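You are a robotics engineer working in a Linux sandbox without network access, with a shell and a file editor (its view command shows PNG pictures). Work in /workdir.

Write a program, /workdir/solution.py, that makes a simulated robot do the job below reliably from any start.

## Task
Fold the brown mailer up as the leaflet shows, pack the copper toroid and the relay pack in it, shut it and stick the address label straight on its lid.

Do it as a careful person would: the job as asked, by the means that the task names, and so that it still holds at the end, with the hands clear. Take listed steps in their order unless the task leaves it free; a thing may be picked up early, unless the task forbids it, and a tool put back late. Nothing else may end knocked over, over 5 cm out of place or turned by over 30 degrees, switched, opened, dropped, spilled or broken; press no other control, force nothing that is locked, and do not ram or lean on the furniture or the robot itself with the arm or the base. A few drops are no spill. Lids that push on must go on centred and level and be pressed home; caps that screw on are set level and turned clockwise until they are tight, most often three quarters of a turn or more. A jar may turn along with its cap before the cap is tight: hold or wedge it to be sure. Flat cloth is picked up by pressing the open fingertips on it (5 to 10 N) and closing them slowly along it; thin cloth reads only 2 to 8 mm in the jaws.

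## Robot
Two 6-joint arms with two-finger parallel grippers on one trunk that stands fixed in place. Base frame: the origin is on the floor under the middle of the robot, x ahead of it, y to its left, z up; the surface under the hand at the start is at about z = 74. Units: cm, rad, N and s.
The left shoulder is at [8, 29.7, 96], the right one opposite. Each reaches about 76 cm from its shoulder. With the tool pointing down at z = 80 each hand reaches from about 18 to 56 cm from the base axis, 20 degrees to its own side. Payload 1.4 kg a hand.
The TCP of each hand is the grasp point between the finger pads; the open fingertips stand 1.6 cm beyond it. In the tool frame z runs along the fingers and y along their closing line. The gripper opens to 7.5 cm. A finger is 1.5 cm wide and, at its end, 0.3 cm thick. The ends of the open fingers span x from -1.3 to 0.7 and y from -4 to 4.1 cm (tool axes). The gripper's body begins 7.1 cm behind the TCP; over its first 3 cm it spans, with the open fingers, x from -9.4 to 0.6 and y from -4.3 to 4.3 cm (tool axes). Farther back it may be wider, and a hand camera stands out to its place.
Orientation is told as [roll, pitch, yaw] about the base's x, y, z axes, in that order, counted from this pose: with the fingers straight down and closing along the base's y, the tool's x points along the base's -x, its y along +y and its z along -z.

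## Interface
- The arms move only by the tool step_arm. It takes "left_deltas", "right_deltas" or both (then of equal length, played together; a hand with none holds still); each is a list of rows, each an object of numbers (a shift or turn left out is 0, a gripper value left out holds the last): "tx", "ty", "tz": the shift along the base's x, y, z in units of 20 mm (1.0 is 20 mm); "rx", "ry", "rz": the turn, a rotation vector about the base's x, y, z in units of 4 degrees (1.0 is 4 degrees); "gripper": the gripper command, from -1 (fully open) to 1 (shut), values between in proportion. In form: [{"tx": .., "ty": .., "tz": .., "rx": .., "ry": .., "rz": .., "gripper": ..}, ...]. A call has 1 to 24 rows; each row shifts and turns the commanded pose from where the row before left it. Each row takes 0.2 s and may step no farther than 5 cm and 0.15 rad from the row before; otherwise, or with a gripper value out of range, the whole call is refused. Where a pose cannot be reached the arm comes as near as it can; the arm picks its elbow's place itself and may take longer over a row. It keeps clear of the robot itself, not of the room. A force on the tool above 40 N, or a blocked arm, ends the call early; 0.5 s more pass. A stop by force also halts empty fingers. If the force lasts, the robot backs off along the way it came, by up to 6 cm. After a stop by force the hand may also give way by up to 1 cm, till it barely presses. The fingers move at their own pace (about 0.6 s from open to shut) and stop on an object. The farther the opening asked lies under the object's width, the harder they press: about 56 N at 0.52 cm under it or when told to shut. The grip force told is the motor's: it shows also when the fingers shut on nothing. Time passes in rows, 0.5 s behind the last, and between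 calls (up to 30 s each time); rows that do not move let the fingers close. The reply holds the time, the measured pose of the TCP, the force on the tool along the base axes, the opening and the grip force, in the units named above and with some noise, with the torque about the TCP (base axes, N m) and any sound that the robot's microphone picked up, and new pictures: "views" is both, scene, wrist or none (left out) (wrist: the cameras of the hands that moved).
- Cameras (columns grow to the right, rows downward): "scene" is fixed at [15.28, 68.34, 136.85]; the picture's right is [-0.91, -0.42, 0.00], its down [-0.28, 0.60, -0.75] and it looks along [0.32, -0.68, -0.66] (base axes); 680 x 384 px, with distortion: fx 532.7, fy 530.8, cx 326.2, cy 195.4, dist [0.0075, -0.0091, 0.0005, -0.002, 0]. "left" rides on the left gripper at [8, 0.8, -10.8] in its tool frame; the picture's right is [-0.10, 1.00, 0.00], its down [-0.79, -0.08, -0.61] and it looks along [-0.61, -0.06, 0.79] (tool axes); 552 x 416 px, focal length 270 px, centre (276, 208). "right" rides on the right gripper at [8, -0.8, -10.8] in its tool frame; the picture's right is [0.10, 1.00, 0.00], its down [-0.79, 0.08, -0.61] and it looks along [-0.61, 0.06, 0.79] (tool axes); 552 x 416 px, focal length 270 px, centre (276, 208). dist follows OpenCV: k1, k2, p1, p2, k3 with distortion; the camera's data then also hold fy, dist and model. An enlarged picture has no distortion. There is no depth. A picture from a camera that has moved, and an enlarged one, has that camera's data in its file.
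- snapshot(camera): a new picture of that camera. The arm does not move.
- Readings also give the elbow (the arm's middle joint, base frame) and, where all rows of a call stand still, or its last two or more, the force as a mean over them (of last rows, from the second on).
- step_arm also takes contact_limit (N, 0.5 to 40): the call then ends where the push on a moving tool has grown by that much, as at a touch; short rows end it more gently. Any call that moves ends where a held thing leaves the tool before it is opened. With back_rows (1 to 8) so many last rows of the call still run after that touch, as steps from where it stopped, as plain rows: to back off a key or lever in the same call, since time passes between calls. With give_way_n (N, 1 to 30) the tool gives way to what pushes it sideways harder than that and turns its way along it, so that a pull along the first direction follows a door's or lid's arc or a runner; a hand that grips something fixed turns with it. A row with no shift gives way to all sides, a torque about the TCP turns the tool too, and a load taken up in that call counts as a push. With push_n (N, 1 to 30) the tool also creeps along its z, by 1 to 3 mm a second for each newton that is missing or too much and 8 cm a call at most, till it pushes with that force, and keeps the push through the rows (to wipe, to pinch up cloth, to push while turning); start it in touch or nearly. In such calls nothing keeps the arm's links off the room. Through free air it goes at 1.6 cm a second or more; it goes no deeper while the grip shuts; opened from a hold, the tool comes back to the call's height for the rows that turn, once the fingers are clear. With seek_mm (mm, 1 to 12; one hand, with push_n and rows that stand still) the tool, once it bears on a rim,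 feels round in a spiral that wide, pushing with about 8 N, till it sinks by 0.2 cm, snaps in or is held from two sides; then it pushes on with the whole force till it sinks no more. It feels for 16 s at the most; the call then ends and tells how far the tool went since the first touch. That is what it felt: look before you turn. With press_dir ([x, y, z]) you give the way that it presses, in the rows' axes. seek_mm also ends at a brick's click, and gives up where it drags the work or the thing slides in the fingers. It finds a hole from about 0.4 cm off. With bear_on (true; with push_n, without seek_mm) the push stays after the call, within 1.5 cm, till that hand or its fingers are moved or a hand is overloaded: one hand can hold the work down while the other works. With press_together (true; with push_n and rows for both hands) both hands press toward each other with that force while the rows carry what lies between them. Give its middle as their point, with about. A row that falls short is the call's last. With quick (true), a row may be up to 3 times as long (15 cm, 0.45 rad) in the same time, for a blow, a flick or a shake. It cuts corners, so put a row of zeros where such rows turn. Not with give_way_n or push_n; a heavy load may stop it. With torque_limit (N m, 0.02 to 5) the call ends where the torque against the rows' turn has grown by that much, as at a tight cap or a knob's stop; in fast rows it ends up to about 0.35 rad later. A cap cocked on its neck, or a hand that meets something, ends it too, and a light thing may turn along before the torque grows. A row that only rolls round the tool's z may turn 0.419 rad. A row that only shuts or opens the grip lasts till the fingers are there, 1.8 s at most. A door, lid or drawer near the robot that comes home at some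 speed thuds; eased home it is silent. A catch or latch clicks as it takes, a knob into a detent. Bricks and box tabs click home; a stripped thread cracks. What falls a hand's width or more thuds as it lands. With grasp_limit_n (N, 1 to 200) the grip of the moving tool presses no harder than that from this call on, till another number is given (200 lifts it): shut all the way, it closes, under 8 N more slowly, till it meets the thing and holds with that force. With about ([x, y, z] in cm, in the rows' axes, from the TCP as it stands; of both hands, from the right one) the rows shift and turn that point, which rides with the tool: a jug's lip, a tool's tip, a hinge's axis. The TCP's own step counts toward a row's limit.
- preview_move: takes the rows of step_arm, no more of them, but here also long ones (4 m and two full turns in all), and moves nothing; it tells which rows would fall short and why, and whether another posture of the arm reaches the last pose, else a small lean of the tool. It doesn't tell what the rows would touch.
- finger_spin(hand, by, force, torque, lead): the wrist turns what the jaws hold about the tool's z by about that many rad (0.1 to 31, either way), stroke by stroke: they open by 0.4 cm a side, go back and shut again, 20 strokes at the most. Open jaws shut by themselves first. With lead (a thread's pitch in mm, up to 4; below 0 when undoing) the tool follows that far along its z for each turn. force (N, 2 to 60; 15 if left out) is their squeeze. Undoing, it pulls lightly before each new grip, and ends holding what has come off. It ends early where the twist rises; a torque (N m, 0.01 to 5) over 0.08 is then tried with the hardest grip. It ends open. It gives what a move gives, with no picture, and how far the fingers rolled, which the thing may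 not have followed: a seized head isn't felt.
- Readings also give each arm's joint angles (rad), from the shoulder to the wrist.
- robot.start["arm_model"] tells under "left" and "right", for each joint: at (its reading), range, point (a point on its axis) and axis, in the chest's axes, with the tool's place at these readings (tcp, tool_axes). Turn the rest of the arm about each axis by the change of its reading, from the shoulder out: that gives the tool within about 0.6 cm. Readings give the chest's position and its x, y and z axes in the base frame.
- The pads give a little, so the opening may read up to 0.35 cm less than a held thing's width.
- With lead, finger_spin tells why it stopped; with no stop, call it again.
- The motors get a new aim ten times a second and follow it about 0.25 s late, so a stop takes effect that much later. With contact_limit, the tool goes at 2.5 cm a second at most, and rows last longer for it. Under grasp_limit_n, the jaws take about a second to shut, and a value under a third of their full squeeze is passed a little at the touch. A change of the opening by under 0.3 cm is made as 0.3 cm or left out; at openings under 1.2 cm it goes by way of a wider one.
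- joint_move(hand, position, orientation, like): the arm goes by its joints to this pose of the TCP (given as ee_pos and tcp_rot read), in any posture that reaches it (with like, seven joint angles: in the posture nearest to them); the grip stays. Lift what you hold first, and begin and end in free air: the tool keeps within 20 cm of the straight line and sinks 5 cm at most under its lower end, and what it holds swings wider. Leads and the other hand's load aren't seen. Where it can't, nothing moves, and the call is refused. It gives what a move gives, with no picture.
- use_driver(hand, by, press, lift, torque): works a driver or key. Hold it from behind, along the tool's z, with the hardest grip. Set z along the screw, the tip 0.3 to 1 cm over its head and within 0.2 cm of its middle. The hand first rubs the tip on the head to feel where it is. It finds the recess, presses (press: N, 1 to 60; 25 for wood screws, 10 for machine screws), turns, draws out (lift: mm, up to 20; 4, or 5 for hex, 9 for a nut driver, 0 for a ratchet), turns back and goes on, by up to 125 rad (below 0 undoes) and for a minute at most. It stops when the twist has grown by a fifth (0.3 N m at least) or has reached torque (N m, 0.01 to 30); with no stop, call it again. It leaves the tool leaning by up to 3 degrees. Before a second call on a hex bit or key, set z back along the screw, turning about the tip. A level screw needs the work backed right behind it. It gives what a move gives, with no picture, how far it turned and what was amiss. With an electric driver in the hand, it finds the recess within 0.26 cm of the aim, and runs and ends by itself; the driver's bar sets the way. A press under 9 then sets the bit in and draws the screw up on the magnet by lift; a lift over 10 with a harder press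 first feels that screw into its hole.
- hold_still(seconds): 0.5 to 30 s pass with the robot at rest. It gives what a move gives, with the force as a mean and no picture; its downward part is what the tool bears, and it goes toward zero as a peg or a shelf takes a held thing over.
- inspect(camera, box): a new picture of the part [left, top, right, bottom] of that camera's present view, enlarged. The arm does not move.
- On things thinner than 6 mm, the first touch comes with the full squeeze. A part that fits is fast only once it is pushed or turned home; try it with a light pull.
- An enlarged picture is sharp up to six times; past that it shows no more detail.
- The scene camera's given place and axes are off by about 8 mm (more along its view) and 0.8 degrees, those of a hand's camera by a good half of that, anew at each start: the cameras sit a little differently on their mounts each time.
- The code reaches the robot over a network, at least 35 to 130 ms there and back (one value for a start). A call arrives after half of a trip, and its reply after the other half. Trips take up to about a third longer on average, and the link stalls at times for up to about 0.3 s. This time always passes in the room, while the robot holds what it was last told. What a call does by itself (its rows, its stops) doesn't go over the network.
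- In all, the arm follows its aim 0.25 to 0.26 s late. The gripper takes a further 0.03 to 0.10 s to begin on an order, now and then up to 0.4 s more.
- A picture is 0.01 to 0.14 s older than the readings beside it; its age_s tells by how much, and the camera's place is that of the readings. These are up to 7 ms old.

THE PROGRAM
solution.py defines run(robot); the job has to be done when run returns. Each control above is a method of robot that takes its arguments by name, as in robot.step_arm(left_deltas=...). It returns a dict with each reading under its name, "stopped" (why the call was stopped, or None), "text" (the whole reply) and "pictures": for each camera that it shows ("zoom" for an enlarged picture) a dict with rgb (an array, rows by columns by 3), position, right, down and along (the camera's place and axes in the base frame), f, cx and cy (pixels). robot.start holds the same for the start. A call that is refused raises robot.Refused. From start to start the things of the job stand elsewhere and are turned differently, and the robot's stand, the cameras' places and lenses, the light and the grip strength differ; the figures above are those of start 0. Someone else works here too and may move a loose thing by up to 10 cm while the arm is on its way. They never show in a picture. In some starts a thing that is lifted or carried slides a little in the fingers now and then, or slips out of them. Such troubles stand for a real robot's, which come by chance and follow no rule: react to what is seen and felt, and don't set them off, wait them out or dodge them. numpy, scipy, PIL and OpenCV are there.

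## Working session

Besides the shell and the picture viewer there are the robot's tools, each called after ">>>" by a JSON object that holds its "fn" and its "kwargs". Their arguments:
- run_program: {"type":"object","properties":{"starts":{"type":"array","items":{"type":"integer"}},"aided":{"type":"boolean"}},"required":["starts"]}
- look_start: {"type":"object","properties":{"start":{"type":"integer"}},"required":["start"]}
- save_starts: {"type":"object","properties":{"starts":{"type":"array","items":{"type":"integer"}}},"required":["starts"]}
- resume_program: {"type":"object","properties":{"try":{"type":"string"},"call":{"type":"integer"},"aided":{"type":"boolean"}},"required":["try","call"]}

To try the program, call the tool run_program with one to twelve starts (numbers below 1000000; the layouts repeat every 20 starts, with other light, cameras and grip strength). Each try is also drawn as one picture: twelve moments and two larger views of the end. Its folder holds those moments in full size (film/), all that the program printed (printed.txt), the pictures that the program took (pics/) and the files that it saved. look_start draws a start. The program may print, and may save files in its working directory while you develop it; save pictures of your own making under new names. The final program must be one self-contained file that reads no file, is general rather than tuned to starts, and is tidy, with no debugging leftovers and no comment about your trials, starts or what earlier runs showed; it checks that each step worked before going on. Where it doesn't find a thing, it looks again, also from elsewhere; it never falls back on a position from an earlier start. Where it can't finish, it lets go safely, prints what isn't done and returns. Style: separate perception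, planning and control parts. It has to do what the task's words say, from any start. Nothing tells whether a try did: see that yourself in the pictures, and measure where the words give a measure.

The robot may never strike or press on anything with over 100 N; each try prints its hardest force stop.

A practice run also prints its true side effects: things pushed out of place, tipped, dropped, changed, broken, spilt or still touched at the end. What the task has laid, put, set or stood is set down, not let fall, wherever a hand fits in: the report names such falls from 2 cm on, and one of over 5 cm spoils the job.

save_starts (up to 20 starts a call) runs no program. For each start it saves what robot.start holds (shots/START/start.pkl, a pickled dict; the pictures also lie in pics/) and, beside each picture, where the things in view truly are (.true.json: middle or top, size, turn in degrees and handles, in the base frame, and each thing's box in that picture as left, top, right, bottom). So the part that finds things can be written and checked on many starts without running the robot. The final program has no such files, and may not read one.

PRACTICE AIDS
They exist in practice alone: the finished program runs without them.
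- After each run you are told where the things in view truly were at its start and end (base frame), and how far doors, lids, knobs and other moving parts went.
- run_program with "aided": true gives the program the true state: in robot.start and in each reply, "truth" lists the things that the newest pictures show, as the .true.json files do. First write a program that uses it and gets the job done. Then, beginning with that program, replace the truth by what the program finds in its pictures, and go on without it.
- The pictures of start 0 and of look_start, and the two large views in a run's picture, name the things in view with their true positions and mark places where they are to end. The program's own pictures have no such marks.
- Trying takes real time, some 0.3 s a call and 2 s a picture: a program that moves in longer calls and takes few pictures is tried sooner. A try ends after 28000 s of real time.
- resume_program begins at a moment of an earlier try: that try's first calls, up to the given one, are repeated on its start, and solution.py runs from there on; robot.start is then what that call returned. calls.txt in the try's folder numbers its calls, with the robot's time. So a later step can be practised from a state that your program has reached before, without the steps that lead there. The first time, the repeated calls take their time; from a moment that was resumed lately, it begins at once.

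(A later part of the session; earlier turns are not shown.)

```bash
cd /workdir && wc -l src/* && cat build.py && cat exp/p2.py && ls exp runs | tail -60
```

```text
   182 src/00_head.py
    91 src/10_mailer.py
   208 src/20_belief.py
   203 src/21_survey.py
   219 src/22_tracking.py
   144 src/30_reach.py
   118 src/32_routes.py
   210 src/35_strokes.py
   359 src/36_pushes.py
   180 src/37_places.py
   177 src/38_things.py
   223 src/40_control.py
   205 src/45_watching.py
   348 src/50_folding.py
   162 src/55_things.py
   239 src/60_job.py
  3268 total
import sys,glob
parts=[open(f).read() for f in sorted(glob.glob('src/*.py'))]
parts+=[open(f).read() for f in sys.argv[1:]]
open('solution.py','w').write('\n\n'.join(p.strip('\n')+'\n' for p in parts))
compile(open('solution.py').read(),'solution.py','exec')
PEEK|={'pressed','left','rolled','pinched','curled','tilted','under','handed'}
Job.MOST_TRIES=5
131_start58
131_start63
131_start65
131_start74
132_start43
132_start55
132_start63
132_start74
132_start75
132_start94
133_start114
133_start80
133_start81
133_start83
133_start84
133_start85
133_start86
133_start87
133_start91
133_start95
133_start97
133_start99
134_start100
134_start101
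134_start103
134_start104
134_start105
134_start106
134_start107
134_start111
134_start113
134_start115
134_start117
134_start134
135_start120
135_start121
135_start123
135_start124
135_start125
135_start126
135_start127
135_start131
135_start133
135_start135
135_start137
135_start154
136_start121
136_start123
136_start124
136_start125
136_start126
136_start127
136_start131
136_start133
136_start135
136_start137
137_start121
137_start125
137_start126
137_start133
```

```bash
cd /workdir && cat src/55_things.py src/38_things.py
```

```text
# ---------------------------------------------------------------- control: the items and the label


class Handling:
    """Moves the items, and brings the label from its feeder to the lid."""

    ITEM_GRIP = 20  # N

    def __init__(self, bench):
        self.bench, self.rig, self.watcher = bench, bench.rig, bench.watcher
        self.belief, self.room, self.arms = bench.belief, bench.room, bench.arms

    def reach_item(self, item, planner):
        """Brings a hand over an item, wherever it is by then; returns the plan for its transfer."""
        for _ in range(4):
            planned = self.watcher.places[item]
            plan = planner(planned)
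            if plan is None:
                raise Trouble(f"no room to move the {item.name}")
            self.rig.travel({plan.hand: OPEN}, **{plan.hand: plan.approach, OTHER[plan.hand]: rest_pose(OTHER[plan.hand])})
            self.rig.settle(plan.hand, within=0.25, tries=2)
            if not self.watcher.sight_item(item, plan.hand):
                self.watcher.search_item(item)
                continue
            frame = min((self.watcher.places[item] @ level(0, 0, turn, 0) for turn in (0, math.pi)), key=lambda f: gap(f, planned)[1])
            if gap(frame, planned)[0] < 1.5 and gap(frame, planned)[1] < rad(12):
                plan.aim(frame)
                if self.room.body_leeway(plan.hand, self.room.commanded(plan.hand, [Step(plan.taking, OPEN)])).min() > 0.4:
                    return plan
        raise Trouble(f"the {item.name} did not stay where it was seen")

    def holds(self, plan):
        return self.arms[plan.hand].opening > min(plan.width, 4.2) - 1.2

    def transfer(self, item, planner, into_box):
        """Picks an item up and sets it down as a planner tells."""
        plan = self.reach_item(item, planner)
        hand = plan.hand
        self.rig.go(speed=1.6, **{hand: plan.taking @ pose(-2.8 * Z)})
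        self.rig.settle(hand, within=0.25, tries=2)
        self.rig.go(speed=0.8, **{hand: raised(plan.taking, 0.1)})
        if (self.arms[hand].tool - plan.taking)[2, 3] > 1.1:
            raise Trouble(f"a finger came down on the {item.name}")
        self.rig.settle(hand, within=0.15, tries=3)
        self.rig.grip(hand, 0, self.ITEM_GRIP)
        plan.taken(self.arms[hand].tool)
        self.bench.note("taken", hand)
        try:
            if abs(self.arms[hand].opening - plan.width) > 0.8:
                raise Trouble(f"the fingers missed the {item.name}")
            self.carry(plan, [raised(plan.taking, 1)] + plan.way)
            if into_box:
                self.aim_at_box(plan)
            self.carry(plan, [plan.above(plan.height)] * 2)
            self.rig.settle(hand, within=0.15, tries=2)
            self.carry(plan, [plan.above(z) for z in np.r_[np.arange(plan.height - 1.2, 1.5, -1.2), 1.2, 0.9]])
            self.rig.settle(hand, within=0.2, tries=2)
            self.carry(plan, [plan.above(z) for z in (0.5, 0.2, -0.1)])
        except Trouble:
            self.put_down(plan)
            self.watcher.forget_item(item)
            raise
        self.bench.note("set down", hand)
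        self.let_item_go(plan, plan.above(0))
        self.watcher.note_item(item, plan.result)

    def aim_at_box(self, plan):
        """From over the mailer, corrects where the item is to go; takes it back the way it came if the mailer is gone."""
        box = self.belief.box
        try:
            self.watcher.look(plan.hand)
        except Trouble:
            self.carry(plan, plan.way[::-1])
            raise
        plan.target = self.belief.box @ inv(box) @ plan.target

    def carry(self, plan, tools):
        self.rig.play({plan.hand: [Step(tool) for tool in tools]})
        if not self.holds(plan):
            raise Trouble(f"the {plan.item.name} slipped from the fingers")

    def put_down(self, plan):
        """Ends a transfer early: lowers what the hand still holds until it rests, and lets go."""
        tool = self.arms[plan.hand].goal
        if self.holds(plan):
            lowest = raised(tool, plan.taking[2, 3] - tool[2, 3])
            with contextlib.suppress(Trouble):
                self.rig.play({plan.hand: self.rig.line(tool, lowest, 1)}, contact_limit=12)
        self.let_item_go(plan, self.arms[plan.hand].goal)

    def let_item_go(self, plan, tool):
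        self.rig.grip(plan.hand, min(plan.width + plan.PLAY, OPEN))
        self.rig.play({plan.hand: [Step(tool @ pose(-Z * back)) for back in np.r_[0.4, np.arange(1, plan.height + 2, 1.5)]]})

    def peel(self, plan):
        """Takes the label off its feeder."""
        hand, arm = plan.hand, self.arms[plan.hand]
        self.rig.travel({hand: plan.OPENING}, **{hand: self.watcher.label @ plan.viewing})
        self.rig.settle(hand, within=0.15, tries=2)
        self.belief.hand_moved(hand)
        label = self.watcher.sight_label(hand, self.watcher.label, ranging=True)
        if label is None or gap(label, self.watcher.label)[0] > 2:
            raise Trouble("the label is not where it was")
        self.bench.note("label", hand, label=np.r_[label[:3, 3], deg(yaw_of(label))])
        self.rig.go(speed=1.2, **{hand: label @ plan.approach})
        self.rig.settle(hand)
        self.rig.go(speed=0.6, **{hand: label @ plan.grip})
        self.rig.settle(hand, within=0.15, tries=3)
        for limit in (15, 200):
            with contextlib.suppress(Trouble):
                self.bench.play(label, dict(grasp_limit_n=limit), **{hand: [Step(plan.grip, 0)] * 5})
        self.bench.note("pinched", hand)
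        for way in (1, -1, 1):
            self.bench.play(label, **{hand: [Step(tool) for tool in plan.loosening(way)]})
            lag = np.linalg.norm(apply(arm.goal, FINGERTIP) - apply(arm.tool, FINGERTIP))
            self.bench.note("loosened", hand, lag=lag)
            if lag < 0.45:
                break
        self.bench.play(label, **{hand: [Step(tool) for tool in plan.lifting]})
        self.bench.note("lifted", hand)

    def hover(self, plan):
        """Holds the label over the lid; returns the frame in which the grip has to be for it to lie right, or None if
        the other hand's camera shows no label there."""
        hand, holder = plan.hand, OTHER[plan.hand]
        self.rig.travel({hand: 0}, **{hand: self.belief.box @ LABEL_PLACE @ raised(plan.grip, 6), holder: self.watcher.over_lid(holder)})
        self.watcher.look(holder)
        place = self.belief.box @ LABEL_PLACE
        self.rig.go(speed=1.2, **{hand: place @ raised(plan.grip, plan.HOVER)})
        held = self.arms[hand].tool @ inv(plan.grip)
        held = level(*held[:2, 3], yaw_of(held), held[2, 3])
        seen = self.watcher.sight_label(holder, held, ranging=True, least=0.4)
        if seen is None:
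            return None
        shift = inv(held) @ seen
        self.bench.note("hovering", hand, off=np.r_[shift[:3, 3], deg(yaw_of(shift))])
        return place @ inv(level(*shift[:2, 3], yaw_of(shift), 0))

    def lay(self, plan, frame):
        """Lays the label that a hand holds on the lid, and draws that hand out while the other presses it on."""
        hand, holder = plan.hand, OTHER[plan.hand]
        self.rig.go(speed=0.5, **{hand: frame @ raised(plan.grip, plan.HOVER - 0.7)})
        self.rig.settle(hand)
        self.rig.go(speed=0.3, rest=1, **{hand: frame @ plan.laying})
        self.bench.note("laid", hand)
        self.rig.travel({holder: 0}, **{holder: self.belief.box @ plan.hold.approach})
        self.rig.settle(holder, within=0.15, tries=2)
        self.bench.play(self.belief.box, **{holder: plan.hold.taking()})
        self.bench.holding[holder] = (self.belief.box, plan.hold)
        self.bench.play(frame, **{hand: [Step(plan.laying, 0.5)] + [Step(plan.leaving[0], 1.0)] * 3 + [Step(tool, 1.0) for tool in plan.leaving]})
        self.bench.note("left", hand)
        self.bench.release(holder)
        self.belief.nudged(0.4, 2)

    def smooth(self, label):
        """Presses the label on at its corners and sides."""
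        box = self.belief.box
        for hand, side in SIDES.items():
            spots = [apply(inv(box) @ label, vec(side * u, v, 0))[:2] for u, v in ((0.9, -1.9), (3.2, -1.9), (3.2, 1.8), (0.9, 0.6))]
            for index, (_, hold) in enumerate(filter(None, [lid_press(self.room, box, spot, 9, [hand]) for spot in spots])):
                self.rig.travel({hand: 0}, **{hand: box @ hold.approach, **({} if index else {OTHER[hand]: rest_pose(OTHER[hand])})})
                self.bench.play(box, **{hand: hold.taking() + hold.leaving()})
# ---------------------------------------------------------------- planning: moving the items and the label

FINGERTIP = vec(0, 0, TIP)


def glide(room, hand, start, end):
    """Tool poses up to the last of two, with the fingertips on a straight line and the wrist turning within its range."""
    (first, last), tips = room.postures(hand, [start, end]).q, [apply(tool, FINGERTIP) for tool in (start, end)]
    count = math.ceil(max(np.linalg.norm(tips[1] - tips[0]) / 1.8, np.abs(last - first).max() / 0.08, 1))
    return [placed(room.kinematics[hand].chain(first + share * (last - first))[0][:3, :3], tips[0] + share * (tips[1] - tips[0]),
                   FINGERTIP) for share in np.arange(1, count) / count] + [end]


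class Transfer:
    """Takes an item by its sides and sets it down elsewhere. In its frames x points to the camera's side."""

    LOW, HIGH = 2.6, 7.8  # heights at which it passes over the other item, and over the mailer's walls
    PLAY = 0.6  # by which the fingers open to let go

    def __init__(self, hand, item, frame, turn, lean):
        self.hand, self.item, self.turn = hand, item, level(0, 0, rad(turn), 0)
        self.width = 2 * item.half[int(turn % 180 == 0)]
        axes = aimed(Z + X * math.tan(rad(lean)), X)
        centred = placed(axes, np.zeros(3), (-0.15, 0, TIP - 0.6))
        self.grip = raised(centred, 0.2 - apply(centred, tip_corner(axes, -Z))[2])
        self.aim(frame)

    def aim(self, frame):
        self.taking = frame @ self.turn @ self.grip
        self.approach = self.taking @ pose(-7.5 * Z)

    def taken(self, tool):
        """Allows for where along the item the fingers have really shut."""
        along = self.grip[:3, :3] @ inv(self.taking)[:3, :3] @ (tool - self.taking)[:3, 3] * X
        self.grip = pose(along) @ self.grip

    def can_take(self, room, card):
        return room.allows(self.hand, [Step(tool, OPEN) for tool in (self.approach, blend(self.approach, self.taking, 0.5), self.taking)], card)

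    def above(self, height):
        return self.target @ pose(height * Z) @ self.grip

    def can_bring(self, room, card, target, stations=()):
        """Whether it can be set down in a frame, by way of some stations, at the last of which it is raised; plans the way."""
        self.target, self.height = target, self.HIGH if stations else self.LOW
        stroke = [Step(self.above(0) @ pose(-Z * back), self.width + self.PLAY) for back in (0, self.height + 1)]
        if not room.allows(self.hand, stroke, card):
            return False
        over = [pose(station - target[:3, 3]) @ self.above(0) for station in stations]
        corners = [raised(tool, self.LOW) for tool in [self.taking] + over] + [raised(tool, self.height) for tool in over[-1:]]
        corners.append(self.above(self.height))
        self.way = corners[:1] + [tool for a, b in zip(corners, corners[1:]) for tool in glide(room, self.hand, a, b)]
        hull = np.vstack([apply(tool @ inv(self.turn @ self.grip), self.item.hull) for tool in self.way])
        if min(thing.distance(hull).min() for thing in room.things.values()) < 0.4:
            return False
        centres, radii = (postures := room.postures(self.hand, self.way, self.width)).centres, postures.radii
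        if len(card) and min(cKDTree(card).query(hull)[0].min() + 0.7, (cKDTree(card).query(centres)[0] - radii).min()) < 1.6:
            return False
        return room.allows(self.hand, [Step(tool, self.width) for tool in self.way + [self.above(self.height / 2)]], card)

    @property
    def result(self):
        """The item's pose afterwards."""
        frame = self.target @ inv(self.turn)
        return level(*frame[:2, 3], 0 if self.item.round else yaw_of(frame))


def takings(room, item, frame, card, leans, turns=()):
    """The ways to take an item that there is room for, the preferred ones first."""
    for hand in HANDS:
        toward = room.kinematics[hand].points[0] - frame[:3, 3]
        facing = lambda turn: abs(wrap(yaw_of(frame) + rad(turn) - math.atan2(toward[1], toward[0])))
        for group in ([range(0, 360, 30)] if item.round else [(0, 180), turns]):
            for lean in leans:
                ways = (Transfer(hand, item, frame, turn, lean) for turn in sorted(group, key=facing)[:5])
                yield from (way for way in ways if way.can_take(room, card))


PACKED_AT = {RELAY: -2.8, TOROID: 3.8}


def plan_packing(room, item, frame, box, angles):
    """A transfer of an item into the open mailer, or None. The hand leans away from the lid; lid and walls may give a little."""
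    card = standing_card(box, [{**angles, "front": rad(83), "back": rad(85), "lid": min(angles["lid"], 0) - rad(3)}])
    room, lean = room.without(item.name), rad(12)
    for way in takings(room, item, frame, card, (14, 24, 33)):
        side = SIDES[way.hand]
        target = box @ pose((PACKED_AT[item], 1.0, CARD + way.width / 2 * math.sin(lean)), rot(X * lean) @ rot(Z * math.pi * (side < 0)))
        for stations in ([(17.5, -1.5)], [(23, 2), (17.5, -1.5)]):
            if way.can_bring(room, card, target, [apply(box, vec(u * side, v, CARD)) for u, v in stations]):
                return way
    return None


def parking_spots(room, near, kept_clear):
    """Free spots on the left of the table that lie apart from some points, the better ones first."""
    spots = np.array([(x, y, TABLE_Z) for x in np.arange(max(room.things["table"].edge + 6, 26), 53, 3) for y in np.arange(24, 47, 2.75)])
    spots = spots[np.min([thing.distance(spots) for thing in room.things.values()], 0) > 6.5]
    apart = cKDTree(kept_clear).query(spots)[0]
    cost = -3 * np.minimum(apart, 12) + 0.1 * np.linalg.norm(spots - near, axis=1) + 0.3 * np.linalg.norm(spots[:, :2] - [36, 36], axis=1)
    return spots[np.argsort(cost)]


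def plan_parking(room, item, frame, kept_clear):
    """A transfer of an item to a spot that is out of the way and easy to reach, or None."""
    room, card = room.without(item.name), np.zeros((0, 3))
    spots = parking_spots(room, frame[:3, 3], kept_clear)[:8]
    for way in itertools.islice(takings(room, item, frame, card, (8, 20, 32, 42, 52), (90, 270)), 12):
        for spot in spots:
            for bearing in (180, 150, 210, 120, 240) if way.width < 5 else (110, 250, 90, 270):
                if way.can_bring(room, card, level(*spot[:2], rad(bearing))):
                    return way
    return None


class Layout:
    """The best frame for folding the flat blank, and the points that it covers there and on its way."""

    def __init__(self, room, box):
        room, flat = room.without(RELAY.name, TOROID.name), dict.fromkeys(HINGES, 0.0)
        walled = {**flat, **{name: rad(88) for name in HINGES if name in ("front", "back") or name.endswith("ear")}}
        self.rolled = {**walled, **{name: rad(90) for side in SIDES for name in family(side + " outer")}}
        rolling = lambda frame, side: fitting(room, frame, roll_pushes(side, walled), walled)
        homes = (best_frame(room, BEST_PLACE, walled, lambda frame: test(rolling(frame, side) for side in SIDES)) for test in (all, any))
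        self.home = next((home for home in homes if home is not None), BEST_PLACE)
        first = best_frame(room, self.home, flat, lambda frame: fitting(room, frame, front_wall_raisings(HANDS, flat), flat))
        path = plan_slide(room, box, self.home if first is None else first, flat)
        self.worked, passed = (np.vstack([apply(frame, BLANK[::3]) for frame in frames]) for frames in ([self.home, path[-1]], path))
        self.covered = np.vstack([self.worked, passed])

    def suits(self, room, item, place):
        """Whether an item lies clear of the work and can be packed from there."""
        apart = lambda points: np.linalg.norm(points - place[:3, 3], axis=1).min()
        return apart(self.worked) > 8 and apart(self.covered) > 5.5 and plan_packing(room, item, place, self.home, self.rolled) is not None


LABEL_PLACE = pose((1.2, 0.15, HEIGHT + CARD))  # on the shut lid


class Peel:
    """Takes the label by its free edge. Poses are in the label's frame."""

    OPENING, HOVER = 2.6, 2.8

    def __init__(self, hand, camera, slant, pitch):
        self.hand, self.axes = hand, rot(X * rad(-pitch)) @ rot(Z * rad(slant)) @ aimed(-Y, camera * X)
        self.grip = self.tool(0, -1.75, 0)
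        self.approach = self.grip @ pose(-3.2 * Z)
        self.viewing = raised(self.grip @ pose(-6.5 * Z), 1.5)
        self.camera, self.laying = camera, self.tool(0, -1.75, 0.2, 3)
        self.lifting = [self.tool(0, -1.75 - back, up) for back, up in ((0.2, 0.6), (0.6, 1.4), (1.3, 2.4), (3, 3.4), (5, 4))]
        self.leaving = [self.tool(0, -1.75 - back, 0.55 + 0.3 * back, 3) for back in np.arange(0, 4.1, 0.3)] + [self.tool(0, -7, 4, 3)]

    def tool(self, along, inward, up, dip=0):
        return placed(rot(X * rad(-dip)) @ self.axes, vec(along, inward, up), FINGERTIP)

    def loosening(self, way):
        """Poses that pull the label sideways until its glue lets go."""
        return [self.tool(way * self.camera * along, -1.75, 0.2) for along in (0.3, 0.6, 0.9, 1.2, 1.5, 1.8, 2.1, 2.4, 2.4)]

    def can_take(self, room, label):
        tools = [self.viewing, self.approach, self.grip, self.loosening(1)[-1], self.loosening(-1)[-1], self.lifting[-1]]
        return room.allows(self.hand, [Step(label @ tool, self.OPENING) for tool in tools], None)

    def can_lay(self, room, box, angles):
        """Whether both hands have room at the lid; chooses the pose of the one that presses the label on."""
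        stroke = [Step(LABEL_PLACE @ tool, 1.0) for tool in (raised(self.grip, 3), self.grip, self.leaving[0], self.leaving[-1])]
        if not room.allows(self.hand, [step.within(box) for step in stroke], None):
            return False
        holder = OTHER[self.hand]
        spot = apply(LABEL_PLACE, vec(2.3 * SIDES[holder], 1.2, 0))[:2]
        self.hold = choose_hold(room, holder, box, lid_presses(holder, box, spot, 13), stroke, [angles])
        return self.hold is not None


def peels():
    return [Peel("right", camera, slant, pitch) for pitch in (25, 35, 45) for slant in (0, 22, -22, 45, -45) for camera in (1, -1)]
```

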